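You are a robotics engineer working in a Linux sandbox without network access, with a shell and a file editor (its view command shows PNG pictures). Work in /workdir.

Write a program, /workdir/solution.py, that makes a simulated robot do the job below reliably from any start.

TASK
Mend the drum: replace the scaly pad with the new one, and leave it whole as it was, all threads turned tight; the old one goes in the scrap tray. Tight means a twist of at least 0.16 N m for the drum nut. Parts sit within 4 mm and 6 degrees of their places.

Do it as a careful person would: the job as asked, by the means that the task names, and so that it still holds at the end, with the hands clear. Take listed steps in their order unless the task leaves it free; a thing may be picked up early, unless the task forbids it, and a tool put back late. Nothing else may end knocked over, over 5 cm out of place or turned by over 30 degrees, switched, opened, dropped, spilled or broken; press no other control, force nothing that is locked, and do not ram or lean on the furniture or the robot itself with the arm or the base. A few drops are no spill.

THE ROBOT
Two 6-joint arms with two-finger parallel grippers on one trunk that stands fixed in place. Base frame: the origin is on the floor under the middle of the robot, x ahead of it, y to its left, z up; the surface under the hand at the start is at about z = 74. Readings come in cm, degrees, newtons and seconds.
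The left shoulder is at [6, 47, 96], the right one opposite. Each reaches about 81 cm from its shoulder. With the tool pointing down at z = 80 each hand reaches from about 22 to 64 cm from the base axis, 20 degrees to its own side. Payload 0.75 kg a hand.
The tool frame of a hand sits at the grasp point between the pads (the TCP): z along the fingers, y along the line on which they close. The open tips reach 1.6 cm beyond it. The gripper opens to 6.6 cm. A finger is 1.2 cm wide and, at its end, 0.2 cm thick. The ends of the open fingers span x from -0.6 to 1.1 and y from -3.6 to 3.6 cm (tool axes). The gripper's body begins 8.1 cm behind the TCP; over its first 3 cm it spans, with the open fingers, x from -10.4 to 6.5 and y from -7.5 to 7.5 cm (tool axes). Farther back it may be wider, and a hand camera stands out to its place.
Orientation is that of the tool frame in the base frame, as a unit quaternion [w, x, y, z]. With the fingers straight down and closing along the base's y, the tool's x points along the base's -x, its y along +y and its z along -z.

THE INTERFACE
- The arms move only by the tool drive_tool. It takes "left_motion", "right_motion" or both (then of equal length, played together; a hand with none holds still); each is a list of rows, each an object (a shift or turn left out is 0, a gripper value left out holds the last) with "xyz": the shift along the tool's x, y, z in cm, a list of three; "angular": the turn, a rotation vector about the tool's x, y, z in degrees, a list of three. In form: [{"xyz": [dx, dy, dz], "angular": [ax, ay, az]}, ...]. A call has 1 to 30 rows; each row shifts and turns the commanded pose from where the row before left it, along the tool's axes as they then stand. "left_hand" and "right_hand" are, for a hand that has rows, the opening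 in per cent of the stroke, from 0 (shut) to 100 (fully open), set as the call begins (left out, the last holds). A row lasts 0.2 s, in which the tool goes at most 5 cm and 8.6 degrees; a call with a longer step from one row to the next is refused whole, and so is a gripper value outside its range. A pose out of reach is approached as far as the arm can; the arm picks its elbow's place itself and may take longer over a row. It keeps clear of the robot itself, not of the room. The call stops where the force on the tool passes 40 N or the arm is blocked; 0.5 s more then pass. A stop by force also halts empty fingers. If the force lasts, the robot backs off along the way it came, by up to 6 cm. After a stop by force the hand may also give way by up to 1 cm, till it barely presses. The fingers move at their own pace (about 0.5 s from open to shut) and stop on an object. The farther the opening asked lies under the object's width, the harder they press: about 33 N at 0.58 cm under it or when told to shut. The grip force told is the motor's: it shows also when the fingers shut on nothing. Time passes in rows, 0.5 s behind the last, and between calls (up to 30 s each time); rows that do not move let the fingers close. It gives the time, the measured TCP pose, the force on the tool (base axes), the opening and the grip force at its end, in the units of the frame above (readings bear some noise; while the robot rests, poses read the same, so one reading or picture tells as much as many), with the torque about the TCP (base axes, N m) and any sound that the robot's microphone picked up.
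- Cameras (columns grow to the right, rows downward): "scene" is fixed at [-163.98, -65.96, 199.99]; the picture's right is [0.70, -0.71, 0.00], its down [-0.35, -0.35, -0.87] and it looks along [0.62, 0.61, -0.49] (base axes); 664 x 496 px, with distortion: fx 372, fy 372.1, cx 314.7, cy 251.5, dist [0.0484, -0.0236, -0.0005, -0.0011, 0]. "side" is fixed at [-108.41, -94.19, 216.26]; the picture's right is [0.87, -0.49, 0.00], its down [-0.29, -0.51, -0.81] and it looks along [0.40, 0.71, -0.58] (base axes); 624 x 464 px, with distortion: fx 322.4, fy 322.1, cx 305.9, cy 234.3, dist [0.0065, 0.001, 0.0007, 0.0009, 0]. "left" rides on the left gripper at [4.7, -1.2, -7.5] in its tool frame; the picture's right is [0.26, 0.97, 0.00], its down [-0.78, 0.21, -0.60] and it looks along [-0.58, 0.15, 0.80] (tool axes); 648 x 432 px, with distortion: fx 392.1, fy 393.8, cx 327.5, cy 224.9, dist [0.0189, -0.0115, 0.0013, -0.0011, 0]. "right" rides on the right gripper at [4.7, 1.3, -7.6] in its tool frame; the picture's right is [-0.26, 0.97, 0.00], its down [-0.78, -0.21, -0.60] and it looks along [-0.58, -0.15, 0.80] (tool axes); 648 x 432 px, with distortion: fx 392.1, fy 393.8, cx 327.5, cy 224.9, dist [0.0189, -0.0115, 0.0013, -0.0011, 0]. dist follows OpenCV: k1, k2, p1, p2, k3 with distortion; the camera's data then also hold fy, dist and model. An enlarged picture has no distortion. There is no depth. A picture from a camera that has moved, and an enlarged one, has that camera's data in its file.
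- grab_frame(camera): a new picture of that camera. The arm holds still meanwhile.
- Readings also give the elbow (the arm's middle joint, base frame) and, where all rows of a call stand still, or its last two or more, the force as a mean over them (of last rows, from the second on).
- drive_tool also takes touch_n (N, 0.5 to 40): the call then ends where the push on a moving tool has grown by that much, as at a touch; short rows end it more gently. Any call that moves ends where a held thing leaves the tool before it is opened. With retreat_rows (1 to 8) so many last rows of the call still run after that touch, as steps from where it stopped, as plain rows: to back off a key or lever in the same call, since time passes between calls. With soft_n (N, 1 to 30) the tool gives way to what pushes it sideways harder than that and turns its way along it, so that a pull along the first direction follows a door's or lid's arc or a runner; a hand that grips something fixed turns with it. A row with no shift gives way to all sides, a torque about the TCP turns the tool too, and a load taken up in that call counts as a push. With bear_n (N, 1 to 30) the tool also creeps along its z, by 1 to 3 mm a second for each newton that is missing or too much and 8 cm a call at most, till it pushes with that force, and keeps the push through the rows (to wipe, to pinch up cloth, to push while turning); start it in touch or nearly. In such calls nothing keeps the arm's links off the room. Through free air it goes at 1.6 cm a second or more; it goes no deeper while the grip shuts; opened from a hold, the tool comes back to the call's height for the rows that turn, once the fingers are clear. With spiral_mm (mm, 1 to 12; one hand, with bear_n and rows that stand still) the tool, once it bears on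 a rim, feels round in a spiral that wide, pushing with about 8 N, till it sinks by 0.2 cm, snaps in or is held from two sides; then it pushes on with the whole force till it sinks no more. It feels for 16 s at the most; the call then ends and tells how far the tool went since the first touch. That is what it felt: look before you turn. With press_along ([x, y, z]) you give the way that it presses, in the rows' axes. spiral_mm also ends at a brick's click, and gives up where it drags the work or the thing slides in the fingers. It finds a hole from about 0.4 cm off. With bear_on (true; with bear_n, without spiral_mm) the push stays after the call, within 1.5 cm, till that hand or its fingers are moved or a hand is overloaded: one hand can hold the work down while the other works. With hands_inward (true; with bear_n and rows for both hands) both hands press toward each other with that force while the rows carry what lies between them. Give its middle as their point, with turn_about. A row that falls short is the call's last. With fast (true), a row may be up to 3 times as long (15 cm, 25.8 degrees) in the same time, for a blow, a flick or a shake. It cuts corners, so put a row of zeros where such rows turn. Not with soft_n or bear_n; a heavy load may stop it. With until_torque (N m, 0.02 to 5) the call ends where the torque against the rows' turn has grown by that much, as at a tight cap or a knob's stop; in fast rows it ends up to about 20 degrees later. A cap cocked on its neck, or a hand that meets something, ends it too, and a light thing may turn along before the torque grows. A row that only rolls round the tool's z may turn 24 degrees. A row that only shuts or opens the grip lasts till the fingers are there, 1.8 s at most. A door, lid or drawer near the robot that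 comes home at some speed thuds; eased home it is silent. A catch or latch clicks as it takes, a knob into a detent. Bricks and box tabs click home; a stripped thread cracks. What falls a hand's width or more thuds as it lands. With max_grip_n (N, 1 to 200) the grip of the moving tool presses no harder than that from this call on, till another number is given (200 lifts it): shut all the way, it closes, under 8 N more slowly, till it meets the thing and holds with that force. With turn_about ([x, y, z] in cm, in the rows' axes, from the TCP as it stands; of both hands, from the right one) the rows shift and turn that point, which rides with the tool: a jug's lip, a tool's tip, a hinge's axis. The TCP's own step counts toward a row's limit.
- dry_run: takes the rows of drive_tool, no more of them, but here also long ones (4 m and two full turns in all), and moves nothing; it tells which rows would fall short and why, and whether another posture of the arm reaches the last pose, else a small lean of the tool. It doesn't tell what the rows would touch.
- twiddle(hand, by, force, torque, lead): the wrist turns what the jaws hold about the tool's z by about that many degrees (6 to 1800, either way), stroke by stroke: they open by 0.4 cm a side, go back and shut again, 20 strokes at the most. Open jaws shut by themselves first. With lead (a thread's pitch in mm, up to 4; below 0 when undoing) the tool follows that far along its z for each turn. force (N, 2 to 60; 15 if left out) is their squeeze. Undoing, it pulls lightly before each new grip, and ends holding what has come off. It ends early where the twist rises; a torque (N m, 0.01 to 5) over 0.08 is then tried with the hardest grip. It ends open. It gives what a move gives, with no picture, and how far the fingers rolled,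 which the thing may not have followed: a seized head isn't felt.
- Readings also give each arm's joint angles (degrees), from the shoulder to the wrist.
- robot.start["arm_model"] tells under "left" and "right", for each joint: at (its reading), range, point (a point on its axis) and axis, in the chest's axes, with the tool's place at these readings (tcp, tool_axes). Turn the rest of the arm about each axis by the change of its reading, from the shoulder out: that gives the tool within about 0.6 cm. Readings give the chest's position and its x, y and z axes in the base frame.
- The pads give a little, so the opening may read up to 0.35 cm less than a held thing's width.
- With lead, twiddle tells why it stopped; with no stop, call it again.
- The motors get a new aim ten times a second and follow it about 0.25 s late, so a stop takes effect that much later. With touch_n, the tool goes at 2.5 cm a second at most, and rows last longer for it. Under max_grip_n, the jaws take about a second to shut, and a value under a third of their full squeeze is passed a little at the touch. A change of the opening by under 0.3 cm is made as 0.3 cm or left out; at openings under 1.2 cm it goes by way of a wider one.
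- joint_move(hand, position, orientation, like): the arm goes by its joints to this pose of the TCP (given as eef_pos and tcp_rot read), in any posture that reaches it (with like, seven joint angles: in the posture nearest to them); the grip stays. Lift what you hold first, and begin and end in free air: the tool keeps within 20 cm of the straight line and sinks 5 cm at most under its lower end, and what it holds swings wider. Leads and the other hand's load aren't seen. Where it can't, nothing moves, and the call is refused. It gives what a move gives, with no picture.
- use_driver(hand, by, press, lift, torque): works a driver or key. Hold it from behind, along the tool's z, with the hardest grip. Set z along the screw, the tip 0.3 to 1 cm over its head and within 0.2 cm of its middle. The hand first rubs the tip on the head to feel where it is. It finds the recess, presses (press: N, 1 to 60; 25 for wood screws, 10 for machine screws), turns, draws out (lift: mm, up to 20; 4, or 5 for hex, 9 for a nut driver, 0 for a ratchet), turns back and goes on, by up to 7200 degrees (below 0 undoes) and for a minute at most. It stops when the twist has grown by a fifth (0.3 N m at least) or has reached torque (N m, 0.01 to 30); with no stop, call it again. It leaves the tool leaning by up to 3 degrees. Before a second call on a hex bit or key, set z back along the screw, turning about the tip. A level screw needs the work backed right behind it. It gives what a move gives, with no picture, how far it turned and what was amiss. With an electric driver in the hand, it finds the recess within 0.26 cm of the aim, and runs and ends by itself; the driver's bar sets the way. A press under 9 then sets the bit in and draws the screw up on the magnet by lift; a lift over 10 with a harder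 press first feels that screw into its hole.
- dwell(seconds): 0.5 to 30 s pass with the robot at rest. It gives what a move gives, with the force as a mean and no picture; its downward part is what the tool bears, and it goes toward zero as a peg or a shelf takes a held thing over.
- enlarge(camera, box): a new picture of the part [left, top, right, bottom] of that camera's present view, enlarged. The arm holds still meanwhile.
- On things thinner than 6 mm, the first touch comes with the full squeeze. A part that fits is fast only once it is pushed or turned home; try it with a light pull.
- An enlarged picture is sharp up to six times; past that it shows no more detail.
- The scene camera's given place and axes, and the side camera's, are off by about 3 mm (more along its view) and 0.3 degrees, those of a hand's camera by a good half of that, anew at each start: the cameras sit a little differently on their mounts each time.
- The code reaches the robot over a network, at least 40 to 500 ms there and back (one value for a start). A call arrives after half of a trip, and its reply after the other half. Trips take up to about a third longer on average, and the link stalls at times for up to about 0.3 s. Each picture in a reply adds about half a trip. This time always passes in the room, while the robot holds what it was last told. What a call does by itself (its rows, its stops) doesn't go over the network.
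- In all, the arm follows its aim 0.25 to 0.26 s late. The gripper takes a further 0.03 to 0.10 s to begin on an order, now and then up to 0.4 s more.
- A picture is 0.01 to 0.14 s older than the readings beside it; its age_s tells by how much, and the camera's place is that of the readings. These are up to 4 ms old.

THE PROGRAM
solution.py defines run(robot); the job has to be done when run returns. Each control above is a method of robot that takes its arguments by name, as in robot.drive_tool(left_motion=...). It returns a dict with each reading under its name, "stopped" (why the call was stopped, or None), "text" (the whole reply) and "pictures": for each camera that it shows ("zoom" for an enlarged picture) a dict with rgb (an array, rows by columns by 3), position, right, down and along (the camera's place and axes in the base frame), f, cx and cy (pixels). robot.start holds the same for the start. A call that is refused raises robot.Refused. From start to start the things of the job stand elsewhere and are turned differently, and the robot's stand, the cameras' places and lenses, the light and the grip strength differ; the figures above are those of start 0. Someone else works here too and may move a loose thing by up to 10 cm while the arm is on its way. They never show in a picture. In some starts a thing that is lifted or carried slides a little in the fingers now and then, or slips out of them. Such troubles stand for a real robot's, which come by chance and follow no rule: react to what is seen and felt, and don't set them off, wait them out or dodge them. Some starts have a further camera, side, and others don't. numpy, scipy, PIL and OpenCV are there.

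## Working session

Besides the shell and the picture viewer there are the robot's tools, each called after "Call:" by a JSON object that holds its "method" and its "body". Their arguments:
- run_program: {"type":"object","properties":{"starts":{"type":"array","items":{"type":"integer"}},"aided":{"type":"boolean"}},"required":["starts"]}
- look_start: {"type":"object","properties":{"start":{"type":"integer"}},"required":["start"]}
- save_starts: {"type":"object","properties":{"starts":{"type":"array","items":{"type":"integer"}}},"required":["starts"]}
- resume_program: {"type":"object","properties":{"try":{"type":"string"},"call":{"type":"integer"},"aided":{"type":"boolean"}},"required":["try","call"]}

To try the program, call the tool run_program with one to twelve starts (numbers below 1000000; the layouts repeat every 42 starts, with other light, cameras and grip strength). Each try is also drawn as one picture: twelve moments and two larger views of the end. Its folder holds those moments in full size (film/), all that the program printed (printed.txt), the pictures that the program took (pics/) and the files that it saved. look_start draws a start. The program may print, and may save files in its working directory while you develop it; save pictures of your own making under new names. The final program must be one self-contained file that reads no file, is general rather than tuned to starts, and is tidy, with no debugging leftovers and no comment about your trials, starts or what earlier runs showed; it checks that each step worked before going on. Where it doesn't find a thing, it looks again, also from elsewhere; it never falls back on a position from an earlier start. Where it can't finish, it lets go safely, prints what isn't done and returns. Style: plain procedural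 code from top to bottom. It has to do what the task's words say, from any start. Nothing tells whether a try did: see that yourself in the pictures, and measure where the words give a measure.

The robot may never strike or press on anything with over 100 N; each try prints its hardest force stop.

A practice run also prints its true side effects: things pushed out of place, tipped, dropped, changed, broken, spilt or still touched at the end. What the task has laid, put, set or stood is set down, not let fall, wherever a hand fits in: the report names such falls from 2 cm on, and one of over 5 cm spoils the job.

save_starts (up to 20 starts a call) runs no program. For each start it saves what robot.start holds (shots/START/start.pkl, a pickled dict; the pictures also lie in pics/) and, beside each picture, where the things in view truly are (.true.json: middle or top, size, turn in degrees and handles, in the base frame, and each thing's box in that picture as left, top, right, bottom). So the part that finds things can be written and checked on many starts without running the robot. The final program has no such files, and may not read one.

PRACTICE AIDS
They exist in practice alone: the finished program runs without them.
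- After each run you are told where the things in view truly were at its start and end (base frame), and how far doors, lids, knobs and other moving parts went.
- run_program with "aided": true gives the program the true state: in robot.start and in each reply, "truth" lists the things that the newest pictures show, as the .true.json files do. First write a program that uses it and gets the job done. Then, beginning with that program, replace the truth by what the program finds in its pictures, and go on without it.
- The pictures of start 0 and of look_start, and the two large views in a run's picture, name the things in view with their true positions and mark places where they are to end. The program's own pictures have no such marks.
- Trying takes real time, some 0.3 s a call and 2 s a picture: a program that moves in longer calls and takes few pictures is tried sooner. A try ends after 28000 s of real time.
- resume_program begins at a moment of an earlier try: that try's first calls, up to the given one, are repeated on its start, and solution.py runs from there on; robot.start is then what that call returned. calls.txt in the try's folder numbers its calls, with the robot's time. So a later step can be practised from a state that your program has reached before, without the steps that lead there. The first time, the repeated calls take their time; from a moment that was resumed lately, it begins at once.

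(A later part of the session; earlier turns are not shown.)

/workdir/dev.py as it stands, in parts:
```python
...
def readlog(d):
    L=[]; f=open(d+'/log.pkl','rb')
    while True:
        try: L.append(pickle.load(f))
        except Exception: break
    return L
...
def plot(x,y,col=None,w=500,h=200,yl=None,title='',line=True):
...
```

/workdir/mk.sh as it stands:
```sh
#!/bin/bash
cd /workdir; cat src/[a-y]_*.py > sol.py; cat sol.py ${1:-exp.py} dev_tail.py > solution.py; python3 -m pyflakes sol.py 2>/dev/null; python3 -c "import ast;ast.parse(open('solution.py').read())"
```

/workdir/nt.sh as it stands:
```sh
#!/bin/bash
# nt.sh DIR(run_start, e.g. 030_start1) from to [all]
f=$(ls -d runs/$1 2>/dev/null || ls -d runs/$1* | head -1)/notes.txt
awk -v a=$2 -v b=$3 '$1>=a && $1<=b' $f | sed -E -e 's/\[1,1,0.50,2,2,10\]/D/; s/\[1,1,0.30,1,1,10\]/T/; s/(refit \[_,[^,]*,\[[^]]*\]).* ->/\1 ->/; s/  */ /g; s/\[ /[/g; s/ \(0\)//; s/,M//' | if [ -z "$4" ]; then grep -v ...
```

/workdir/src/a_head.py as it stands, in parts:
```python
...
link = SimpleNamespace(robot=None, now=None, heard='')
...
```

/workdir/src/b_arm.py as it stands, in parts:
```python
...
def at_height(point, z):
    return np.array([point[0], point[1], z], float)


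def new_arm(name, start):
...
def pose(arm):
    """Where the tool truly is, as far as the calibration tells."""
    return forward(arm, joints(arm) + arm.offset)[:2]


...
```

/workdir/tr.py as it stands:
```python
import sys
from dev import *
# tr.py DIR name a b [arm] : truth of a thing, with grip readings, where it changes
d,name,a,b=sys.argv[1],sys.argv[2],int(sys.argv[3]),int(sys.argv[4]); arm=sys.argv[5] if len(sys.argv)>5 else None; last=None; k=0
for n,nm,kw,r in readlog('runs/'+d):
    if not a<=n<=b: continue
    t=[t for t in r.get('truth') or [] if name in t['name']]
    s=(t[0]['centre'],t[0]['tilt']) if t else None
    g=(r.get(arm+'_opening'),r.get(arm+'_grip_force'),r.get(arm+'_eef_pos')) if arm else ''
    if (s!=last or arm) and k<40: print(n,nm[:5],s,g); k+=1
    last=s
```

```bash
cd /workdir; sed -i -E 's/\brise\(arm/go_up(arm/g' src/*.py; grep -n "go_up\|nut_rise\|nut_go" src/*.py | head -20; ./mk.sh
```

```text
src/f_parts.py:96:def go_up(arm, height):
src/f_parts.py:107:    go_up(arm, 4)
src/g_fallen.py:89:    go_up(arm, 5)
src/h_fasten.py:66:def nut_rise(arm):
src/h_fasten.py:107:        up = nut_rise(arm)
src/h_fasten.py:146:    up = nut_rise(arm)
src/h_fasten.py:154:    if nut_rise(arm) > .3:
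src/j_job.py:49:            go_up(arm, 3)
```

Call:
{"method": "run_program", "body": {"starts": [7,8,10,11,12,13,14], "aided": true}}

```text
start 7: the program ran to its end; ended at 1021 s after 760 calls; force stops 1, the hardest at 40 N; side effects: none; picture: runs/034_start7/film.png
truly, at the start (base frame, cm): new pad middle [35.6, 22.2, 81.2], turned 77.0 degrees; end wheel middle [41.5, 4.0, 90.0], turned -90.0 degrees; thrust collar middle [41.5, 4.0, 91.9], turned -90.0 degrees; drum nut middle [41.5, 4.0, 93.1], turned -90.0 degrees; axle bush middle [41.5, 4.0, 95.0], turned -90.0 degrees; scaly pad middle [41.5, 4.0, 83.4], turned -90.0 degrees; scrap top [41.0, -22.5, 75.6], turned -90.0 degrees; drum cage middle [41.5, 4.0, 85.5], turned -90.0 degrees; drum kit board middle [37.0, 4.0, 75.5], turned -90.0 degrees; scrap tray middle [41.0, -22.5, 76.9], turned -90.0 degrees
truly, at the end (base frame, cm): new pad middle [41.6, 3.7, 83.4], turned 78.0 degrees; end wheel middle [41.7, 3.8, 90.0], turned -87.0 degrees; thrust collar middle [41.7, 3.9, 91.9], turned -72.0 degrees; drum nut middle [41.6, 3.9, 93.1], turned -69.0 degrees; axle bush middle [41.6, 3.9, 95.0], turned -92.0 degrees; scaly pad middle [41.1, -22.4, 81.6], turned -91.0 degrees; scrap top [41.0, -22.6, 75.6], turned -90.0 degrees; drum cage middle [41.6, 3.9, 85.5], turned -92.0 degrees; drum kit board middle [37.1, 3.9, 75.5], turned -90.0 degrees; scrap tray middle [41.0, -22.6, 76.9], turned -90.0 degrees
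Mishap: the drum nut slipped out of the fingers
Mishap: the axle bush is not on its seat
Mishap: the drum could not be measured
Mishap: the drum could not be measured
Mishap: the left arm could not get to [45.  4. 81.]
Not done: the left arm could not get to [45.  4. 81.]
calls 760 clock 1020.6 cpu 16

start 8: the program ran to its end; ended at 1321 s after 898 calls; force stops 0; side effects: none; picture: runs/034_start8/film.png
truly, at the start (base frame, cm): new pad middle [47.4, 37.5, 81.2], turned -123.0 degrees; end wheel middle [41.5, 4.0, 90.0], turned -90.0 degrees; scaly pad middle [41.5, 4.0, 83.4], turned -90.0 degrees; scrap top [41.0, -22.5, 75.6], turned -90.0 degrees; drum cage middle [41.5, 4.0, 85.5], turned -90.0 degrees; scrap tray middle [41.0, -22.5, 76.9], turned -90.0 degrees; drum kit board middle [37.0, 4.0, 75.5], turned -90.0 degrees
truly, at the end (base frame, cm): new pad middle [41.6, 3.9, 83.4], turned -127.0 degrees; end wheel middle [41.6, 4.0, 90.0], turned -78.0 degrees; thrust collar middle [41.5, 4.0, 91.9], turned -90.0 degrees; drum nut middle [41.5, 4.0, 93.1], turned 61.0 degrees; axle bush middle [41.5, 4.0, 95.0], turned -91.0 degrees; scaly pad middle [41.1, -22.2, 81.6], turned -92.0 degrees; scrap top [41.0, -22.5, 75.6], turned -90.0 degrees; scrap tray middle [41.0, -22.5, 76.9], turned -90.0 degrees; drum cage middle [41.5, 4.0, 85.5], turned -91.0 degrees; drum leaflet middle [70.1, -24.2, 87.3], turned -91.0 degrees
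Mishap: the drum nut is not on its seat
Mishap: the nut is not seen on the axle
Mishap: the axle bush is not on its seat
calls 898 clock 1321.0 cpu 21

start 10: the program ran to its end; ended at 1080 s after 798 calls; force stops 0; side effects: none; picture: runs/034_start10/film.png
truly, at the start (base frame, cm): new pad middle [38.6, 21.9, 81.2], turned 40.0 degrees; end wheel middle [41.5, 4.0, 90.0], turned -90.0 degrees; scaly pad middle [41.5, 4.0, 83.4], turned -90.0 degrees; scrap top [41.0, -22.5, 75.6], turned -90.0 degrees; drum cage middle [41.5, 4.0, 85.5], turned -90.0 degrees; drum kit board middle [37.0, 4.0, 75.5], turned -90.0 degrees; scrap tray middle [41.0, -22.5, 76.9], turned -90.0 degrees
truly, at the end (base frame, cm): new pad middle [41.5, 4.0, 83.4], turned 39.0 degrees; end wheel middle [41.5, 3.9, 90.0], turned -89.0 degrees; thrust collar middle [41.5, 4.0, 91.9], turned -90.0 degrees; drum nut middle [41.5, 4.0, 93.1], turned -6.0 degrees; axle bush middle [41.5, 4.0, 95.0], turned -160.0 degrees; scaly pad middle [40.9, -22.5, 81.6], turned -89.0 degrees; scrap top [41.0, -22.5, 75.6], turned -90.0 degrees; scrap tray middle [41.0, -22.5, 76.9], turned -90.0 degrees; drum leaflet middle [65.5, -29.4, 87.3], turned -87.0 degrees; drum cage middle [41.5, 4.0, 85.5], turned -92.0 degrees
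Mishap: the drum could not be measured
Mishap: the drum could not be measured
Mishap: the drum nut slipped out of the fingers
Mishap: the thrust collar is not on its seat
calls 798 clock 1079.6 cpu 19

start 11: the program ran to its end; ended at 329 s after 224 calls; force stops 5, the hardest at 54 N; side effects: dr cage tipped; dr cage was pushed out of place; dr nut is still touched; picture: runs/034_start11/film.png
truly, at the start (base frame, cm): new pad middle [38.8, 20.0, 81.2], turned -168.0 degrees; end wheel middle [36.5, -1.0, 90.0], turned -90.0 degrees; thrust collar middle [36.5, -1.0, 91.9], turned -90.0 degrees; drum nut middle [36.5, -1.0, 93.1], turned -90.0 degrees; axle bush middle [36.5, -1.0, 95.0], turned -90.0 degrees; scaly pad middle [36.5, -1.0, 83.4], turned -90.0 degrees; scrap top [36.0, -27.5, 75.6], turned -90.0 degrees; drum cage middle [36.5, -1.0, 85.5], turned -90.0 degrees; scrap tray middle [36.0, -27.5, 76.9], turned -90.0 degrees; drum kit board middle [32.0, -1.0, 75.5], turned -90.0 degrees; drum leaflet middle [65.3, -27.1, 87.3], turned -84.0 degrees
truly, at the end (base frame, cm): new pad middle [38.8, 20.0, 81.2], turned -168.0 degrees; end wheel middle [20.0, -56.2, 83.7], turned -121.0 degrees; thrust collar middle [18.2, -56.1, 84.2], turned 176.0 degrees; drum nut middle [16.3, -55.9, 84.7], turned -68.0 degrees; scaly pad middle [26.3, -56.7, 81.9], turned -115.0 degrees; scrap top [36.0, -27.5, 75.6], turned -90.0 degrees; drum cage middle [24.4, -56.6, 82.6], turned -116.0 degrees
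Mishap: the right arm could not get to [ 37. -60.  80.]
Mishap: the right arm could not get to [ 37. -60.  80.]
Mishap: the drum nut slipped out of the fingers
Mishap: the right arm could not get to [ 16. -58.  81.]
Mishap: the right arm could not get to [ 16. -58.  81.]
Mishap: the right arm could not get to [ 17. -58.  81.]
Not done: the right arm could not get to [ 17. -58.  81.]
calls 224 clock 328.5 cpu 6

start 12: the program ran to its end; ended at 980 s after 709 calls; force stops 1, the hardest at 40 N; side effects: none; picture: runs/034_start12/film.png
truly, at the start (base frame, cm): new pad middle [44.6, 23.4, 81.2], turned 95.0 degrees; end wheel middle [41.5, 4.0, 90.0], turned -90.0 degrees; thrust collar middle [41.5, 4.0, 91.9], turned -90.0 degrees; drum nut middle [41.5, 4.0, 93.1], turned -90.0 degrees; axle bush middle [41.5, 4.0, 95.0], turned -90.0 degrees; scaly pad middle [41.5, 4.0, 83.4], turned -90.0 degrees; scrap top [41.0, -22.5, 75.6], turned -90.0 degrees; drum cage middle [41.5, 4.0, 85.5], turned -90.0 degrees; scrap tray middle [41.0, -22.5, 76.9], turned -90.0 degrees; drum kit board middle [37.0, 4.0, 75.5], turned -90.0 degrees
truly, at the end (base frame, cm): new pad middle [41.6, 3.9, 83.4], turned 93.0 degrees; end wheel middle [41.5, 4.0, 90.0], turned -98.0 degrees; thrust collar middle [41.5, 4.0, 91.9], turned -98.0 degrees; drum nut middle [41.5, 4.0, 93.1], turned 82.0 degrees; axle bush middle [41.5, 4.0, 95.0], turned -172.0 degrees; scaly pad middle [41.0, -22.7, 81.6], turned -88.0 degrees; scrap top [41.0, -22.5, 75.6], turned -90.0 degrees; scrap tray middle [41.0, -22.5, 76.9], turned -90.0 degrees; drum cage middle [41.5, 4.0, 85.5], turned -93.0 degrees; drum kit board middle [37.0, 4.0, 75.5], turned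 -90.0 degrees
Mishap: the axle bush is not on its seat
Mishap: the drum could not be measured
Mishap: the left arm could not get to [48. 12. 81.]
Mishap: the drum could not be measured
Not done: the drum could not be measured
calls 709 clock 979.9 cpu 19

start 13: the program ran to its end; ended at 1008 s after 712 calls; force stops 0; side effects: none; picture: runs/034_start13/film.png
truly, at the start (base frame, cm): new pad middle [42.0, 28.0, 81.2], turned -136.0 degrees; end wheel middle [36.5, -1.0, 90.0], turned -90.0 degrees; scaly pad middle [36.5, -1.0, 83.4], turned -90.0 degrees; scrap top [36.0, -27.5, 75.6], turned -90.0 degrees; drum cage middle [36.5, -1.0, 85.5], turned -90.0 degrees; drum kit board middle [32.0, -1.0, 75.5], turned -90.0 degrees; scrap tray middle [36.0, -27.5, 76.9], turned -90.0 degrees
truly, at the end (base frame, cm): new pad middle [36.5, -1.1, 83.4], turned -142.0 degrees; end wheel middle [36.6, -1.0, 90.0], turned -92.0 degrees; drum nut middle [36.5, -1.0, 93.1], turned 94.0 degrees; scaly pad middle [36.3, -27.6, 81.6], turned -89.0 degrees; scrap top [36.0, -27.5, 75.6], turned -90.0 degrees; scrap tray middle [36.0, -27.5, 76.9], turned -90.0 degrees; drum leaflet middle [63.1, -30.2, 87.3], turned -95.0 degrees
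calls 712 clock 1008.0 cpu 13

start 14: the program ran to its end; ended at 972 s after 696 calls; force stops 0; side effects: none; picture: runs/034_start14/film.png
truly, at the start (base frame, cm): new pad middle [44.4, 28.6, 81.2], turned -110.0 degrees; end wheel middle [36.5, 4.0, 90.0], turned -90.0 degrees; drum nut middle [36.5, 4.0, 93.1], turned -90.0 degrees; axle bush middle [36.5, 4.0, 95.0], turned -90.0 degrees; scaly pad middle [36.5, 4.0, 83.4], turned -90.0 degrees; scrap top [36.0, -22.5, 75.6], turned -90.0 degrees; drum cage middle [36.5, 4.0, 85.5], turned -90.0 degrees; drum kit board middle [32.0, 4.0, 75.5], turned -90.0 degrees; scrap tray middle [36.0, -22.5, 76.9], turned -90.0 degrees
truly, at the end (base frame, cm): new pad middle [36.4, 4.0, 83.4], turned -110.0 degrees; end wheel middle [36.5, 4.0, 90.0], turned -87.0 degrees; thrust collar middle [36.5, 4.0, 91.9], turned -87.0 degrees; drum nut middle [36.5, 4.0, 93.1], turned 152.0 degrees; axle bush middle [36.5, 4.0, 95.0], turned -92.0 degrees; scaly pad middle [36.3, -22.7, 81.6], turned -88.0 degrees; scrap top [36.0, -22.5, 75.6], turned -90.0 degrees; drum cage middle [36.5, 4.0, 85.5], turned -92.0 degrees; drum kit board middle [32.0, 4.0, 75.5], turned -90.0 degrees; drum leaflet middle [63.6, -20.0, 87.3], turned -98.0 degrees; scrap tray middle [36.0, -22.5, 76.9], turned -90.0 degrees
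Mishap: the nut is not seen on the axle
Mishap: the axle bush is not on its seat
Mishap: the left arm could not get to [ 49.   0. 102.]
Mishap: the left arm could not get to [ 47.  -3. 102.]
Mishap: the left arm could not get to [ 49.   0. 102.]
Not done: the left arm could not get to [ 49.   0. 102.]
calls 696 clock 971.5 cpu 16
```

```bash
cd /workdir; ./nt.sh 034_start11 80 185 all | grep -v "travel\|settle.*True" | cut -c1-150 | head -70; grep -h "has_colour .*False\|x see_drum" -B2 runs/034*/notes.txt | cut -c1-200 | head -50
```

```text
 80 117.3 roll [right,-300,0.12] -> True (1) j5 -150 twist -0.04 load 2.0 [37.09 -0.85 94.45]
 81 118.7 grip [right,4.38] -> 4.40 (1) 0.10
 82 122.0 roll [right,300.01] -> True (1) j5 149 twist 0.06 load -0.5 [36.96 -1.01 94.09]
 89 130.6 grip [right,0] -> 2.85 (1) 33.20
 90 133.8 roll [right,-300,0.12] -> True (1) j5 -150 twist -0.09 load 1.3 [37.03 -0.83 94.64]
 91 135.2 grip [right,4.38] -> 4.37 (1) 0.10
 92 138.4 roll [right,300.53] -> True (1) j5 149 twist 0.03 load 0.5 [36.9 -0.94 94.38]
 95 142.0 grip [right,0] -> 2.89 (1) 33.20
 96 145.2 roll [right,-300,0.12] -> True (1) j5 -151 twist -0.09 load -0.6 [36.97 -0.91 94.64]
 97 146.6 grip [right,4.38] -> 4.40 (1) 0.00
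 98 149.9 roll [right,301.12] -> True (1) j5 149 twist 0.02 load -0.9 [36.97 -0.85 95.07]
 101 153.8 grip [right,0] -> 2.74 (1) 33.30
 102 156.9 roll [right,-300,0.12] -> True (1) j5 -150 twist -0.08 load -0.9 [36.99 -0.83 94.76]
 103 158.3 grip [right,4.38] -> 4.40 (1) 0.20
 104 161.6 roll [right,300.27] -> True (1) j5 149 twist 0.02 load 0.1 [36.99 -0.71 95.57]
 107 165.7 grip [right,0] -> 2.81 (1) 32.70
 108 168.9 roll [right,-300,0.12] -> True (1) j5 -150 twist -0.12 load -2.6 [36.92 -0.85 95.16]
 109 170.8 grip [right,4.38] -> 4.37 (1) 0.00
 110 174.2 roll [right,299.90] -> True (1) j5 149 twist 0.03 load -0.6 [36.96 -0.76 95.12]
 116 181.6 grip [right,0] -> 2.89 (1) 32.90
 117 184.8 roll [right,-300,0.12] -> True (1) j5 -150 twist -0.03 load 0.3 [36.93 -0.95 95.09]
 118 186.7 grip [right,4.38] -> 4.40 (1) 0.10
 119 190.0 roll [right,300.13] -> True (1) j5 149 twist 0.03 load -0.4 [36.93 -0.87 95.19]
 125 197.5 settle [right,[36.95 -0.88 94.97],0.12,0.20,6] -> False (6) miss [-0.09 -0.11 -0.48] [-0.2 0.4 -0.3]
 126 198.9 grip [right,0] -> 2.70 (1) 33.10
 127 198.9 !! ['stopped in row 7 (right hand): the held thing left the tool; the commanded pose is now the measured one']
 127 201.2 roll [right,-300,0.12] -> False (1) j5 11 twist 0.02 load -0.2 [35.04 -0.07 94.63]
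 128 202.8 grip [right,4.38] -> 4.33 (1) 0.00
 129 204.0 grip [right,4.38] -> 4.33 (1) 0.10
 130 204.8 roll [right,-11.47] -> True (1) j5 1 twist -0.13 load 3.3 [33.58 0.85 94.78]
 132 207.2 > see_on_axle [right,drum nut]
 132 207.2 > see_drum [right,[]]
 135 208.9 locate [_,end wheel,[36.95 -0.88 88.67],2.50,D,_] -> <[36.95 -0.84 88.71] t[0. -0.1] seen 0.57 sup 0.71> end wheel [36.5, -1.0, 90.0] t0
 135 208.9 see_drum -> [_,<[36.95 -0.84 88.71] t[0. -0.1] seen 0.57 sup 0.71>] (3) 
 135 208.9 > has_colour [_,drum nut,<[36.93 -0.86 93.2 ] t[-0.2 -0.1] seen 1.00 sup 0.78>]
 135 208.9 has_colour -> True 
 135 208.9 see_on_axle -> _ (3) 
 135 208.9 unscrew -> 0.69 (72) 
 135 208.9 > hover [right,drum nut,[36.96 -0.85 93.2 ]]
 136 210.4 hover -> None (1) 
 136 210.4 > pinch [right,drum nut,[36.96 -0.85 93.2 ],M]
 144 220.1 settle [right,[36.98 -0.82 95.27],0.08,0.12,8] -> False (8) miss [-0.12 -0.02 -0.01] [-0.2 0.1 -0. ]
 145 221.5 grip [right,0] -> 2.74 (1) 32.90
 145 221.5 pinch -> None (9) 
 145 221.5 > lift_off [right]
 145 221.5 > slide [right,[36.89 -0.9 98.46]]
 149 226.0 slide -> True (4) 
 151 226.8 refit [_,drum nut,[36.93 -0.88 98.97] -> <[36.98 -0.86 98.92] t[0. -0.] seen 0.69 sup 0.73> drum nut [36.5, -1.1, 99.7] t1
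 151 226.8 see_held [right,_] -> None [0.26 -0.03 2.1 ] [-9.9 -0. ]
 151 226.8 lift_off -> None (6) 
 151 226.8 > set_down [right]
 153 231.7 !! ['stopped in row 7 (right hand): the force on the tool passed its limit at 40 N (the readings are from after the stop); the commanded po
 153 233.6 x set_down Trouble('the right arm could not get to [37. -60. 80.]')
 153 233.6 x park Trouble('the right arm could not get to [37. -60. 80.]')
 153 233.6 > free_hand [right]
 154 235.0 > set_down [right]
 155 235.0 !! ['stopped in row 5 (right hand): the force on the tool passed its limit at 54 N (the readings are from after the stop); the commanded po
 155 236.5 x set_down Trouble('the right arm could not get to [37. -60. 80.]')
 155 236.5 x free_hand Trouble('the right arm could not get to [37. -60. 80.]')
 155 236.5 > free_hand [right]
 156 237.9 x free_hand Trouble('the drum nut slipped out of the fingers')
 156 237.9 > park [right,drum nut]
 156 237.9 > pick_up [right,drum nut]
 156 237.9 > hunt [right,drum nut]
 158 239.3 !! ['heard: thud']
 175 260.6 > examine [right,drum nut,[17.22 -59.8 75. ]]
 177 262.8 !! ["right hand out of reach, approached as far as the arm can: row 6 (row 6: the arm would meet the robot's body; short by 1.0 cm and 0.0 
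 177 264.8 x examine Trouble('the right arm could not get to [16. -58. 81.]')
 177 264.8 x hunt Trouble('the right arm could not get to [16. -58. 81.]')
 177 264.8 x pick_up Trouble('the right arm could not get to [16. -58. 81.]')
  45   60.4     locate [_,end wheel,[41.41  4.25 88.51],12,[1,1,0.50,2,2,10],_] -> <[41.45  4.23 88.55] t[-0.2  0.2] seen 1.00 sup 0.80> (0) end wheel [41.5, 4.0, 90.0] t0
  45   60.4    seek  -> <[41.45  4.23 88.55] t[-0.2  0.2] seen 1.00 sup 0.80> (3) 
  45   60.4   x see_drum Trouble('the drum could not be measured')
--
  63   81.1     locate [_,end wheel,[41.55  4.11 88.6 ],12,[1,1,0.50,2,2,10],_] -> <[41.38  4.24 88.52] t[ 0. -0.] seen 1.00 sup 0.80> (0) end wheel [41.5, 4.0, 90.0] t0
  63   81.1    seek  -> <[41.38  4.24 88.52] t[ 0. -0.] seen 1.00 sup 0.80> (3) 
  63   81.1   x see_drum Trouble('the drum could not be measured')
--
 673  934.6     locate [_,end wheel,[41.96  3.67 88.51],12,[1,1,0.50,2,2,10],_] -> <[41.89  3.82 88.37] t[-0.3 -0.3] seen 1.00 sup 0.68> (0) end wheel [41.6, 4.0, 90.0] t0
 673  934.6    seek  -> <[41.89  3.82 88.37] t[-0.3 -0.3] seen 1.00 sup 0.68> (3) 
 673  934.6   x see_drum Trouble('the drum could not be measured')
--
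 707  977.2     locate [_,end wheel,[41.89  3.64 88.45],12,[1,1,0.50,2,2,10],_] -> <[41.87  3.64 88.49] t[-0.3  0.2] seen 1.00 sup 0.69> (0) end wheel [41.5, 4.0, 90.0] t0
 707  977.2    seek  -> <[41.87  3.64 88.49] t[-0.3  0.2] seen 1.00 sup 0.69> (3) 
 707  977.2   x see_drum Trouble('the drum could not be measured')
--
 734  989.7     locate [_,end wheel,[41.29  4.08 88.57],12,[1,1,0.50,2,2,10],_] -> <[41.3   4.1  88.56] t[-0.2  0.1] seen 1.00 sup 0.84> (0) end wheel [41.6, 3.8, 90.0] t0
 734  989.7    seek  -> <[41.3   4.1  88.56] t[-0.2  0.1] seen 1.00 sup 0.84> (3) 
 734  989.7   x see_drum Trouble('the drum could not be measured')
--
 751 1009.1     locate [_,end wheel,[41.27  4.08 88.56],12,[1,1,0.50,2,2,10],_] -> <[41.29  4.03 88.59] t[-0.1  0.3] seen 1.00 sup 0.80> (0) end wheel [41.6, 3.8, 90.0] t0
 751 1009.1    seek  -> <[41.29  4.03 88.59] t[-0.1  0.3] seen 1.00 sup 0.80> (3) 
 751 1009.1   x see_drum Trouble('the drum could not be measured')
```

```bash
cd /workdir; python3 tr.py 034_start11 "drum nut" 117 151 | head -14; python3 tr.py 034_start11 "drum cage" 117 151 | head; grep -h "has_colour \[" -A1 runs/034*/notes.txt | grep -A1 "nut\|bush" | grep -v "^--" | paste - - | sed -E 's/ +/ /g' | cut -c1-130 | awk '{print $1,$5,$6,$(NF-8),$(NF-7),$(NF-6),$(NF-5),$(NF-4),$NF}' | head -60; grep -h "see_on_axle  -> None" -B3 runs/034*/notes.txt | cut -c1-160 | head -40
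```

```text
117 drive ([36.5, -1.1, 94.1], 1) 
118 drive ([36.5, -1.0, 93.9], 0) 
126 drive ([36.4, -1.1, 93.9], 0) 
127 drive ([37.0, -0.8, 94.0], 2) 
128 drive ([37.2, -1.2, 94.0], 2) 
129 drive ([37.2, -1.3, 94.1], 3) 
130 drive ([37.4, -0.8, 94.1], 3) 
131 drive ([38.4, -1.9, 94.3], 7) 
132 drive ([36.5, -1.0, 93.9], 0) 
145 drive ([36.4, -1.0, 93.9], 0) 
146 drive ([36.4, -1.1, 94.4], 0) 
147 drive ([36.4, -1.1, 94.9], 0) 
148 drive ([36.5, -1.0, 95.8], 1) 
149 drive ([36.4, -1.0, 97.1], 1) 
117 drive ([36.5, -1.0, 85.5], 0) 
127 drive ([36.7, -0.9, 85.6], 2) 
128 drive ([36.9, -1.1, 85.7], 2) 
129 drive ([36.9, -1.1, 85.7], 3) 
130 drive ([37.0, -0.9, 85.7], 3) 
131 drive ([37.5, -1.5, 86.0], 7) 
132 drive ([36.5, -1.0, 85.5], 0) 
146 drive ([36.4, -1.1, 86.1], 0) 
147 drive ([36.4, -1.1, 86.5], 0) 
148 drive ([36.6, -1.0, 87.5], 1) 
107 [_,drum nut,<[41.21 1.00 sup 0.76>] 107 141.8 (0)
165 [_,drum nut,<[41.25 1.00 sup 0.76>] 165 250.5 (0)
181 [_,drum nut,<[41.28 1.00 sup 0.71>] 181 270.9 (0)
210 [_,drum nut,<[41.19 1.00 sup 0.75>] 210 314.2 (0)
609 [_,drum nut,<[41.26 1.00 sup 0.70>] 609 827.2 (0)
611 [_,drum nut,<[41.22 1.00 sup 0.75>] 611 828.7 (0)
731 [_,drum nut,<[41.27 1.00 sup 0.76>] 731 994.6 (0)
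796 [_,axle bush,<[41.22 1.00 sup 0.73>] 796 1075.2 (0)
63 [_,drum nut,<[36.93 1.00 sup 0.88>] 63 83.8 (0)
135 [_,drum nut,<[36.93 1.00 sup 0.78>] 135 208.9 (0)
73 [_,drum nut,<[41.67 1.00 sup 0.66>] 73 106.5 (0)
136 [_,drum nut,<[41.81 1.00 sup 0.57>] 136 222.1 (0)
479 [_,drum nut,<[41.81 1.00 sup 0.61>] 479 678.0 (0)
481 [_,drum nut,<[41.83 1.00 sup 0.57>] 481 679.5 (0)
610 [_,drum nut,<[41.84 1.00 sup 0.57>] 610 854.4 (0)
32 [_,axle bush,<[36.51 1.00 sup 0.67>] 32 47.0 (0)
92 [_,drum nut,<[36.55 1.00 sup 0.76>] 92 128.2 (0)
156 [_,drum nut,<[36.67 1.00 sup 0.80>] 156 251.1 (0)
503 [_,drum nut,<[36.56 1.00 sup 0.78>] 503 730.0 (0)
505 [_,drum nut,<[36.57 1.00 sup 0.74>] 505 731.6 (0)
628 [_,drum nut,<[36.59 0.93 sup 0.87>] 628 901.2 (0)
710 [_,axle bush,<[36.59 1.00 sup 0.74>] 710 1003.4 (0)
32 [_,axle bush,<[36.8 1.00 sup 0.69>] 32 47.4 (0)
85 [_,drum nut,<[36.79 1.00 sup 0.76>] 85 122.6 (0)
134 [_,drum nut,<[36.82 1.00 sup 0.66>] 134 221.0 (0)
492 [_,drum nut,<[36.83 1.00 sup 0.73>] 492 699.1 (0)
498 [_,drum nut,<[36.81 0.76 sup 0.77>] 498 704.5 (0)
600 [_,drum nut,<[36.83 0.86 sup 0.84>] 600 850.5 (0)
37 [_,axle bush,<[41.09 1.00 sup 0.67>] 37 50.6 (0)
92 [_,drum nut,<[41.09 1.00 sup 0.78>] 92 123.2 (0)
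161 [_,drum nut,<[41.15 1.00 sup 0.78>] 161 249.1 (0)
172 [_,drum nut,<[41.1 1.00 sup 0.80>] 172 262.1 (0)
198 [_,drum nut,<[41.22 1.00 sup 0.76>] 198 300.6 (0)
510 [_,drum nut,<[41.15 1.00 sup 0.82>] 510 708.5 (0)
512 [_,drum nut,<[41.13 1.00 sup 0.82>] 512 710.1 (0)
634 [_,drum nut,<[41.19 1.00 sup 0.81>] 634 872.6 (0)
32 [_,axle bush,<[41.62 1.00 sup 0.69>] 32 50.9 (0)
95 [_,drum nut,<[41.64 1.00 sup 0.71>] 95 144.5 (0)
150 [_,drum nut,<[41.68 1.00 sup 0.66>] 150 256.5 (0)
483 [_,drum nut,<[41.75 0.91 sup 0.74>] 483 744.2 (0)
515 [_,drum nut,<[41.75 1.00 sup 0.66>] 515 795.1 (0)
558 [_,drum nut,<[41.78 1.00 sup 0.61>] 558 848.6 (0)
564 [_,drum nut,<[41.73 1.00 sup 0.63>] 564 854.7 (0)
691 [_,drum nut,<[41.69 1.00 sup 0.70>] 691 1044.6 (0)
810 [_,axle bush,<[41.74 1.00 sup 0.70>] 810 1204.3 (0)
896 [_,axle bush,<[41.75 1.00 sup 0.70>] 896 1316.1 (0)
  71   91.7    travel [left,[ 41.44   4.2  100.52],M,3.00] -> True (1) miss [-0.06  0.23 -0.46] [0.3 0.9 0.1]
  72   91.7    locate [_,end wheel,[41.44  4.2  88.52],2.50,[1,1,0.50,2,2,10],_] -> <[40.98  4.3  88.75] t[-3.2 -1.7] seen 0.62 sup 0.55> (0) end wheel [41.5, 4
  72   91.7   see_drum  -> [_,<[40.98  4.3  88.75] t[-3.2 -1.7] seen 0.62 sup 0.55>] (7) 
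  72   91.7  see_on_axle  -> None (7) 
--
 516  716.0    travel [left,[ 41.26   4.29 100.61],M,3.00] -> True (1) miss [ 0.1   0.12 -0.2 ] [0.8 0.4 0.3]
 517  716.0    locate [_,end wheel,[41.26  4.29 88.61],2.50,[1,1,0.50,2,2,10],_] -> <[41.32  4.38 88.72] t[1.3 2.3] seen 0.64 sup 0.56> (0) end wheel [41.5, 4.1
 517  716.0   see_drum  -> [_,<[41.32  4.38 88.72] t[1.3 2.3] seen 0.64 sup 0.56>] (3) 
 517  716.0  see_on_axle  -> None (3) 
--
  31   43.3    travel [right,[ 36.95  -0.91 100.64],M,3.00] -> True (1) miss [ 0.3  -0.25 -0.64] [-1.2 -0.3 -0.1]
  32   43.3    locate [_,end wheel,[36.95 -0.91 88.64],2.50,[1,1,0.50,2,2,10],_] -> <[36.93 -1.03 88.69] t[ 1.1 -2.5] seen 0.55 sup 0.56> (0) end wheel [36.5, -
  32   43.3   see_drum  -> [_,<[36.93 -1.03 88.69] t[ 1.1 -2.5] seen 0.55 sup 0.56>] (2) 
  32   43.3  see_on_axle  -> None (2) 
--
  36   52.8    travel [left,[ 41.92   3.64 100.52],M,3.00] -> True (1) miss [ 0.07 -0.2  -0.08] [0.2 0.4 0.3]
  37   52.8    locate [_,end wheel,[41.92  3.64 88.52],2.50,[1,1,0.50,2,2,10],_] -> <[41.56  3.96 88.72] t[-3.6  0.5] seen 0.51 sup 0.57> (0) end wheel [41.5, 4
  37   52.8   see_drum  -> [_,<[41.56  3.96 88.72] t[-3.6  0.5] seen 0.51 sup 0.57>] (7) 
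  37   52.8  see_on_axle  -> None (7) 
--
 654  914.0    travel [left,[ 41.83   3.8  100.6 ],M,3.00] -> True (1) miss [ 0.08  0.03 -0.24] [0.4 0.5 0.1]
 655  914.0    locate [_,end wheel,[41.83  3.8  88.6 ],2.50,[1,1,0.50,2,2,10],_] -> <[41.82  4.03 88.71] t[0.1 3.6] seen 0.57 sup 0.55> (0) end wheel [41.6, 4.0
 655  914.0   see_drum  -> [_,<[41.82  4.03 88.71] t[0.1 3.6] seen 0.57 sup 0.55>] (2) 
 655  914.0  see_on_axle  -> None (2) 
--
 682  946.1    travel [left,[ 42.     3.67 100.51],M,3.00] -> True (1) miss [-0.11 -0.18  0.03] [ 0.3  0.4 -0. ]
 683  946.1    locate [_,end wheel,[42.    3.67 88.51],2.50,[1,1,0.50,2,2,10],_] -> <[41.86  3.98 88.66] t[1.7 1.9] seen 0.56 sup 0.58> (0) end wheel [41.6, 4.0
 683  946.1   see_drum  -> [_,<[41.86  3.98 88.66] t[1.7 1.9] seen 0.56 sup 0.58>] (8) 
 683  946.1  see_on_axle  -> None (8) 
--
 493  700.8    travel [left,[ 36.87   4.21 100.66],M,3.00] -> True (1) miss [-0.   -0.02 -0.02] [-0.1 -0.1  0.1]
 494  700.8    locate [_,end wheel,[36.87  4.21 88.66],2.50,[1,1,0.50,2,2,10],_] -> <[37.04  4.07 88.63] t[ 2.7 -1.8] seen 0.61 sup 0.57> (0) end wheel [36.5, 4
 494  700.8   see_drum  -> [_,<[37.04  4.07 88.63] t[ 2.7 -1.8] seen 0.61 sup 0.57>] (2) 
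 494  700.8  see_on_axle  -> None (2) 
--
 660  929.9    travel [left,[ 36.81   4.28 100.66],M,3.00] -> True (1) miss [-0.    0.04 -0.09] [0.3 0.1 0.1]
 661  929.9    locate [_,end wheel,[36.81  4.28 88.66],2.50,[1,1,0.50,2,2,10],_] -> <[37.05  4.2  88.62] t[2.2 0.3] seen 0.60 sup 0.57> (0) end wheel [36.5, 4.0
 661  929.9   see_drum  -> [_,<[37.05  4.2  88.62] t[2.2 0.3] seen 0.60 sup 0.57>] (2) 
 661  929.9  see_on_axle  -> None (2) 
--
```

```bash
cd /workdir; python3 - <<'E'
from lib import *
for n,name,k,r in readlog('runs/034_start11'):
    if 116<=n<=132 and name=='drive_tool':
        rows=k['right_motion']; print(n,len(rows),np.sum([x.get('xyz',[0,0,0]) for x in rows],0),np.sum([x.get('angular',[0,0,0]) for x in rows],0),r['right_eef_pos'],r['right_joint angles'],r['right_ft_force'],r['right_opening'])
    if n==127: print(r['text'][:900])
E
```

```text
116 3 [0 0 0] [0 0 0] [36.69, -1.36, 94.53] [56.6, 46.1, 0.0, 40.0, -1.4, 95.8, 149.2] [3.7, 6.9, 1.8] 2.89
117 13 [ 0.   0.  -0.1] [   0.    0. -300.] [36.72, -1.42, 94.8] [56.5, 46.2, 0.0, 39.5, -1.2, 96.4, -149.9] [3.6, 6.8, 0.4] 2.89
118 3 [0 0 0] [0 0 0] [36.73, -1.41, 94.79] [56.5, 46.2, 0.0, 39.5, -1.2, 96.3, -150.1] [0.6, 0.6, -0.2] 4.4
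119 13 [0. 0. 0.] [  0.     0.   300.13] [36.71, -1.35, 94.89] [56.5, 46.2, 0.0, 39.2, -1.1, 96.4, 148.9] [0.1, 0.1, -0.8] 4.4
120 3 [0.02 0.07 0.15] [-0.35 -0.08 -0.04] [36.87, -1.34, 94.91] [56.5, 46.2, 0.0, 39.3, -1.4, 96.2, 149.1] [2.0, 3.1, 1.0] 4.4
121 3 [ 0.04 -0.25  0.23] [ 0.64  0.02 -0.2 ] [36.68, -1.46, 94.31] [56.5, 46.1, 0.0, 40.6, -1.2, 95.6, 149.1] [3.2, 5.2, 1.8] 4.4
122 3 [ 0.3   0.14 -0.87] [-0.6   1.1  -0.05] [36.79, -1.16, 95.39] [56.5, 46.2, 0.0, 38.2, -0.9, 96.7, 149.1] [-2.8, -5.0, -1.9] 4.4
123 4 [-0.42 -0.12  1.15] [ 0.43 -1.57 -0.06] [36.71, -1.46, 94.39] [56.5, 46.1, 0.0, 40.4, -1.2, 95.7, 149.1] [3.5, 4.1, 0.7] 4.4
124 3 [ 0.35  0.05 -0.78] [-0.28  1.24 -0.05] [36.77, -1.3, 94.98] [56.5, 46.2, 0.0, 39.1, -1.2, 96.3, 149.1] [-3.2, -4.9, -1.2] 4.4
125 3 [-0.24 -0.2   0.77] [ 0.61 -0.95 -0.08] [36.64, -1.46, 94.2] [56.5, 46.1, 0.0, 40.8, -1.0, 95.4, 149.1] [3.7, 5.9, 1.6] 4.4
126 3 [0 0 0] [0 0 0] [36.67, -1.5, 94.21] [56.4, 46.1, 0.0, 40.8, -1.1, 95.5, 149.1] [0.3, -0.8, 0.3] 2.7
127 13 [ 0.   0.  -0.1] [   0.    0. -300.] [34.84, -0.54, 94.34] [58.3, 45.8, 0.0, 41.0, -0.2, 95.9, 11.4] [0.2, 0.8, -0.3] 0.0
clock: 201.2
left_eef_pos: [36.62, 36.23, 109.37]
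left_tcp_rot: [-0.006, 0.187, 0.982, 0.011]
left_ft_force: [-0.1, -0.4, 0.7]
left_wrist_torque: [0.03, 0.01, 0.0]
left_opening: 6.59
left_grip_force: 0.2
left_joint angles: [20.0, -5.8, 0.0, 90.3, -1.1, 96.4, -1.6]
left_elbow: [8.7, 46.0, 126.39]
right_eef_pos: [34.84, -0.54, 94.34]
right_tcp_rot: [-0.018, -0.396, 0.918, -0.015]
right_ft_force: [0.2, 0.8, -0.3]
right_wrist_torque: [-0.01, -0.01, 0.02]
right_opening: 0.0
right_grip_force: 22.7
right_joint angles: [58.3, 45.8, 0.0, 41.0, -0.2, 95.9, 11.4]
right_elbow: [19.5, -25.18, 112.58]
right joints allow a turn about the tool's z of: [160.0, -180.0]
chest position: [0.01, -0.0, 95.99]
chest axes: [[1.0, 0.0, 0.0], [0.0, 1.0, 0.0], [0.0, 0.0, 1.0]]
stopped in row 7 (right hand): the held thing left the tool; the commanded pose is now the measured one
128 3 [0 0 0] [0 0 0] [33.35, 0.38, 94.45] [59.9, 45.7, 0.0, 40.9, 0.2, 95.9, 11.5] [-0.8, 5.1, 4.5] 4.33
129 3 [0 0 0] [0 0 0] [33.4, 0.35, 94.46] [59.9, 45.7, 0.0, 41.0, 0.2, 95.9, 11.5] [0.0, 5.2, 4.4] 4.33
130 1 [0. 0. 0.] [  0.     0.   -11.47] [33.4, 0.36, 94.48] [59.9, 45.7, 0.0, 41.0, 0.2, 95.8, 1.0] [-1.7, 4.0, 5.8] 4.33
131 4 [-0.36 -4.08 -4.14] [  1.4  -10.74   5.58] [38.44, -2.56, 97.9] [54.3, 36.0, 0.0, 52.2, -1.3, 84.4, 1.8] [5.1, 5.7, 0.8] 4.37
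132 2 [-0.13  2.77 -0.63] [-0.78 -0.98 -1.93] [36.3, -1.14, 98.2] [57.0, 35.7, 0.0, 52.3, -1.2, 84.5, 2.5] [0.3, -0.2, -1.9] 4.37
```

```bash
cd /workdir; cat > grips.py <<'E'
import sys
from lib import *
D=[]
for d in sorted(sum([glob.glob('runs/'+a+'*') for a in sys.argv[1:]],[])):
    L=readlog(d); st=L[0][3]
    if st['clock']>0: continue
    A={h:new_arm(h,st) for h in('left','right')}; T={}; lastc=None
    for i,(n,name,k,r) in enumerate(L):
        for h,a in (r.get('arms') or {}).items(): A[h].offset=a['offset']; A[h].drum=a['drum']
        for t in r.get('truth') or []: T[t['name']]=t
        if name!='drive_tool': continue
        h='left' if 'left_motion' in k else 'right'
        if k.get(h+'_hand')==0 and r['where'][-1]=='grip' and ('unscrew' in r['where'] or 'tighten' in r['where']):
            link.now=L[i-1][3] if 'left_eef_pos' in L[i-1][3] else r; p,rot=pose(A[h]); z=T['drum nut']['centre'][2]
            e=rot.T@(at_height(A[h].drum,z+.15)-p)
            nx=L[i+1][3]
            D.append((e[0],e[1],e[2],r[h+'_opening'],nx.get(h+'_opening',0),r[h+'_grip_force'],d[5:],n))
import pickle; pickle.dump(D,open('tmp/grips.pkl','wb'))
X=np.array([x[:6] for x in D]); print(len(X))
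for lo in np.arange(0,1.6,.15):
    m=(X[:,2]>=lo)&(X[:,2]<lo+.15)
    if m.any(): print('z %.2f n %d open %.2f min %.2f max %.2f after %.2f'%(lo,m.sum(),X[m,3].mean(),X[m,3].min(),X[m,3].max(),X[m,4].mean()))
for lo in np.arange(-.3,.3,.08):
    m=(X[:,0]>=lo)&(X[:,0]<lo+.08)
    if m.any(): print('x %.2f n %d open %.2f min %.2f after %.2f'%(lo,m.sum(),X[m,3].mean(),X[m,3].min(),X[m,4].mean()))
for x in D:
    if x[4]<2.6: print(np.round(x[:6],2),x[6:])
o=np.argsort(X[:,2]); Image.fromarray(np.hstack([plot(X[o,2],X[o,3],line=False,w=600,h=300,title='open vs z'),plot(X[o,0],X[o,3],line=False,w=600,h=300,title='open vs x')])).save('tmp/m.png')
E
python3 grips.py 030 032 034
```

```text
294
z 0.15 n 3 open 2.74 min 2.70 max 2.80 after 2.72
z 0.30 n 3 open 2.81 min 2.70 max 2.88 after 1.90
z 0.45 n 13 open 2.77 min 2.69 max 2.88 after 2.52
z 0.60 n 54 open 2.82 min 2.68 max 2.91 after 2.80
z 0.75 n 116 open 2.83 min 2.68 max 2.91 after 2.80
z 0.90 n 82 open 2.81 min 2.69 max 2.91 after 2.76
z 1.05 n 18 open 2.80 min 2.68 max 2.89 after 2.78
z 1.20 n 3 open 2.84 min 2.82 max 2.86 after 1.85
z 1.35 n 1 open 2.79 min 2.79 max 2.79 after 2.71
z 1.50 n 1 open 2.90 min 2.90 max 2.90 after 2.88
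x -0.30 n 2 open 2.75 min 2.70 after 1.35
x -0.22 n 10 open 2.79 min 2.69 after 2.75
x -0.14 n 39 open 2.81 min 2.68 after 2.78
x -0.06 n 98 open 2.83 min 2.68 after 2.80
x 0.02 n 74 open 2.81 min 2.68 after 2.75
x 0.10 n 27 open 2.83 min 2.69 after 2.71
x 0.18 n 2 open 2.82 min 2.80 after 2.77
x 0.26 n 11 open 2.82 min 2.74 after 2.80
[ 0.07  0.09  0.48  2.85  0.   32.9 ] ('034_start10', 191)
[-0.29  0.18  0.44  2.7   0.   33.1 ] ('034_start11', 126)
[ 0.15 -0.08  0.98  2.9   0.   33.  ] ('034_start7', 181)
[ 0.63  0.15  1.34  2.86  0.   32.3 ] ('034_start8', 493)
```

View /workdir/tmp/m.png

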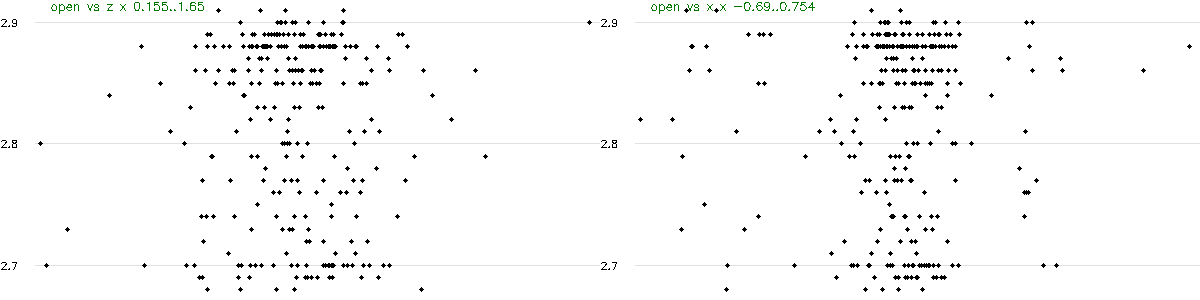

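```bash
cd /workdir; cat > rolls.py <<'E'
import sys
from lib import *
d,a,b=sys.argv[1],int(sys.argv[2]),int(sys.argv[3]); T={}
for n,name,k,r in readlog('runs/'+d):
    for t in r.get('truth') or []: T[t['name']]=t
    if a<=n<=b and name=='drive_tool':
        h='left' if 'left_motion' in k else 'right'; rows=k[h+'_motion']; ang=np.sum([x.get('angular',[0,0,0]) for x in rows],0)[2]
        if abs(ang)>3 or h+'_hand' in k: print(n,'%.0f'%ang,r[h+'_eef_pos'],r[h+'_opening'],'nut',T['drum nut']['centre'],T['drum nut']['yaw'],T['drum nut']['tilt'],'cage',T['drum cage']['centre'],T['drum cage']['tilt'],(r['stopped'] or '')[:60])
E
python3 rolls.py 034_start7 168 186; python3 rolls.py 034_start10 180 196; python3 rolls.py 034_start8 486 498; grep -h " x " runs/034_start7/notes.txt runs/034_start10/notes.txt | cut -c1-120 | head
```

```text
169 0 [41.46, 3.33, 97.91] 4.53 nut [41.5, 4.0, 93.9] 76.0 0 cage [41.5, 4.0, 85.5] 0 
171 0 [41.37, 3.37, 100.84] 6.6 nut [41.5, 4.0, 93.9] 76.0 0 cage [41.5, 4.0, 85.5] 0 
173 1 [41.18, 3.31, 97.04] 4.4 nut [41.5, 4.0, 93.9] 76.0 0 cage [41.5, 4.0, 85.5] 0 
175 149 [41.35, 3.02, 95.29] 4.4 nut [41.5, 4.0, 93.9] 76.0 0 cage [41.5, 4.0, 85.5] 0 
181 0 [41.16, 3.32, 95.11] 2.9 nut [41.5, 4.0, 93.9] 76.0 0 cage [41.5, 4.0, 85.5] 0 
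182 -300 [42.29, 4.55, 95.18] 0.0 nut [41.7, 3.4, 94.0] -9.0 2 cage [41.7, 3.6, 85.6] 2 stopped in row 7 (left hand): the held thing left the tool; 
183 0 [43.69, 5.89, 95.26] 4.3 nut [41.4, 3.2, 94.0] -18.0 2 cage [41.5, 3.5, 85.7] 2 
184 155 [42.91, 4.7, 95.54] 4.38 nut [40.9, 4.3, 94.1] 6.0 3 cage [41.2, 4.1, 85.7] 3 
180 -1 [41.47, 3.42, 100.53] 6.6 nut [41.5, 4.0, 93.9] 149.0 0 cage [41.5, 4.0, 85.5] 0 
182 -0 [41.51, 3.49, 97.1] 4.4 nut [41.5, 4.0, 93.9] 149.0 0 cage [41.5, 4.0, 85.5] 0 
184 151 [41.6, 3.24, 95.32] 4.4 nut [41.5, 4.0, 93.9] 149.0 0 cage [41.5, 4.0, 85.5] 0 
191 0 [41.33, 3.57, 94.51] 2.85 nut [41.5, 4.1, 93.9] 149.0 0 cage [41.5, 4.0, 85.5] 0 
192 -300 [42.39, 5.12, 94.74] 0.0 nut [41.5, 3.5, 94.0] 78.0 2 cage [41.5, 3.7, 85.6] 2 stopped in row 7 (left hand): the held thing left the tool; 
193 0 [43.74, 6.17, 94.94] 4.34 nut [41.1, 3.1, 94.1] 77.0 3 cage [41.3, 3.5, 85.7] 3 
194 149 [42.95, 5.08, 95.04] 4.43 nut [40.6, 4.6, 94.1] 88.0 4 cage [41.0, 4.3, 85.8] 4 
486 152 [41.87, 3.79, 94.96] 4.4 nut [41.5, 4.1, 93.9] 153.0 0 cage [41.5, 4.1, 85.5] 0 
493 0 [41.74, 3.91, 95.2] 2.86 nut [41.5, 4.0, 93.9] 152.0 0 cage [41.5, 4.0, 85.5] 0 
494 -300 [42.75, 4.95, 95.4] 0.0 nut [41.5, 3.4, 94.0] 129.0 2 cage [41.5, 3.7, 85.7] 2 stopped in row 6 (left hand): the held thing left the tool; 
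495 0 [43.91, 5.77, 95.54] 4.33 nut [40.8, 3.5, 94.1] 137.0 3 cage [41.1, 3.7, 85.7] 3 
496 124 [43.03, 5.06, 95.36] 4.35 nut [41.0, 4.3, 94.0] 140.0 2 cage [41.2, 4.2, 85.6] 2 
 168  258.5    x travel Trouble('the drum nut slipped out of the fingers')
 168  258.5   x slide Trouble('the drum nut slipped out of the fingers')
 168  258.5  x lift_off Trouble('the drum nut slipped out of the fingers')
 168  258.5 x park Trouble('the drum nut slipped out of the fingers')
 717  971.3 x mount Trouble('the axle bush is not on its seat')
 734  989.7   x see_drum Trouble('the drum could not be measured')
 734  989.7  x see_on_axle Trouble('the drum could not be measured')
 734  989.7 x mount Trouble('the drum could not be measured')
 751 1009.1   x see_drum Trouble('the drum could not be measured')
 751 1009.1  x see_on_axle Trouble('the drum could not be measured')
```

```bash
cd /workdir; cat > strokes.py <<'E'
import sys
from lib import *
for d in sorted(sum([glob.glob('runs/'+a+'*') for a in sys.argv[1:]],[])):
    T={}; out=[]; y0=None; z0=None; prev=0
    for n,name,k,r in readlog(d):
        for t in r.get('truth') or []: T[t['name']]=t
        if name=='drive_tool' and 'unscrew' in r['where']:
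            h='left' if 'left_motion' in k else 'right'; rows=k[h+'_motion']; ang=np.sum([x.get('angular',[0,0,0]) for x in rows],0)[2]; t=T['drum nut']
            if k.get(h+'_hand')==0: y0=t['yaw']
            if ang<-290 and y0 is not None and r[h+'_opening']<3:
                out.append(('| ' if n-prev>14 else '')+'%d%s'%((t['yaw']-y0-300+180)%360-180,'L' if r['stopped'] else '')+'@%d'%round(10*(t['centre'][2]-93.1))); prev=n
    print(d[5:],' '.join(out))
E
python3 strokes.py 030 032 034
```

```text
030_start0 | 3@2 -1@3 -8@4 1@5 -1@6 -1@7 -1@8 -1@8 -1@9
030_start1 | -1@1 -5@2 1@4 -1@5 -3@6 1@7 -1@8 -1@10 -1@10
030_start2 | 0@1 -7@3 -1@4 -1@5 -2@6 0@7 -11@8 0@8 0@8
030_start4 | -2@1 0@2 -2@4 0@5 -1@6 -8@7 5@8 -1@9
030_start5 | -1@2 -5@3 3@4 -1@5 -3@6 4@7 -1@8 -1@8 4@9
030_start6 | -1@2 -6@3 -1@3 -1@5 -1@6 0@7 -1@8 0@8 -1@8
032_start10 | -1@1 0@3 -2@3 0@5 0@6 -1@7 0@8 -1@8
032_start11 | -25@1 0@3 -2@4 0@5 0@7 -6@7 -1@8 0@10 0@10
032_start12 | 1@2 0@3 -11@4 3@5 -2@7 -1@7 2@8 0@9
032_start13 | -1@1 -9@3 1@3 -1@6 -1@6 0@7 -2@8 0@8 -1@14
032_start14 | -3@1 -1@3 -1@4 0@5 -1@6 -8@7 3@8 -1@9
032_start7 | 0@2 0@3 -11@4 1@5 -2@6 -1@7 0@8 -1@11 0@11
032_start8 | -1@2 0@3 -9@3 5@6 -1@6 -2@8 2@8 -1@8
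032_start9 | -1@1 -6@3 -1@4 -2@5 -1@6 0@7 -8@8 -1@12 -1@9
034_start10 | 1@2 0@2 -12@4 1@5 -1@6 -5@7 2@8 -1@10 | -11L@9 -9@10
034_start11 | -21@3 -1@2 -11@4 3@4 -1@6 -5@7 1@9 -1@10 -18L@9
034_start12 | 3@2 0@4 -11@4 0@5 -5@7 0@7 -1@8 -1@8
034_start13 | 0@2 -5@3 5@4 0@5 -3@6 1@7 -1@8 -1@10 -1@8
034_start14 | -3@2 3@3 -1@4 -1@5 0@6 -12@7 6@8 0@8
034_start7 | 2@2 0@3 -12@4 2@5 -1@6 -3@7 1@8 -1@8 -1@9 | -25L@9 -1@9
034_start8 | -1@2 0@3 -1@3 -1@5 0@6 -2@7 0@8 0@11 | 37L@9 -1@15
```

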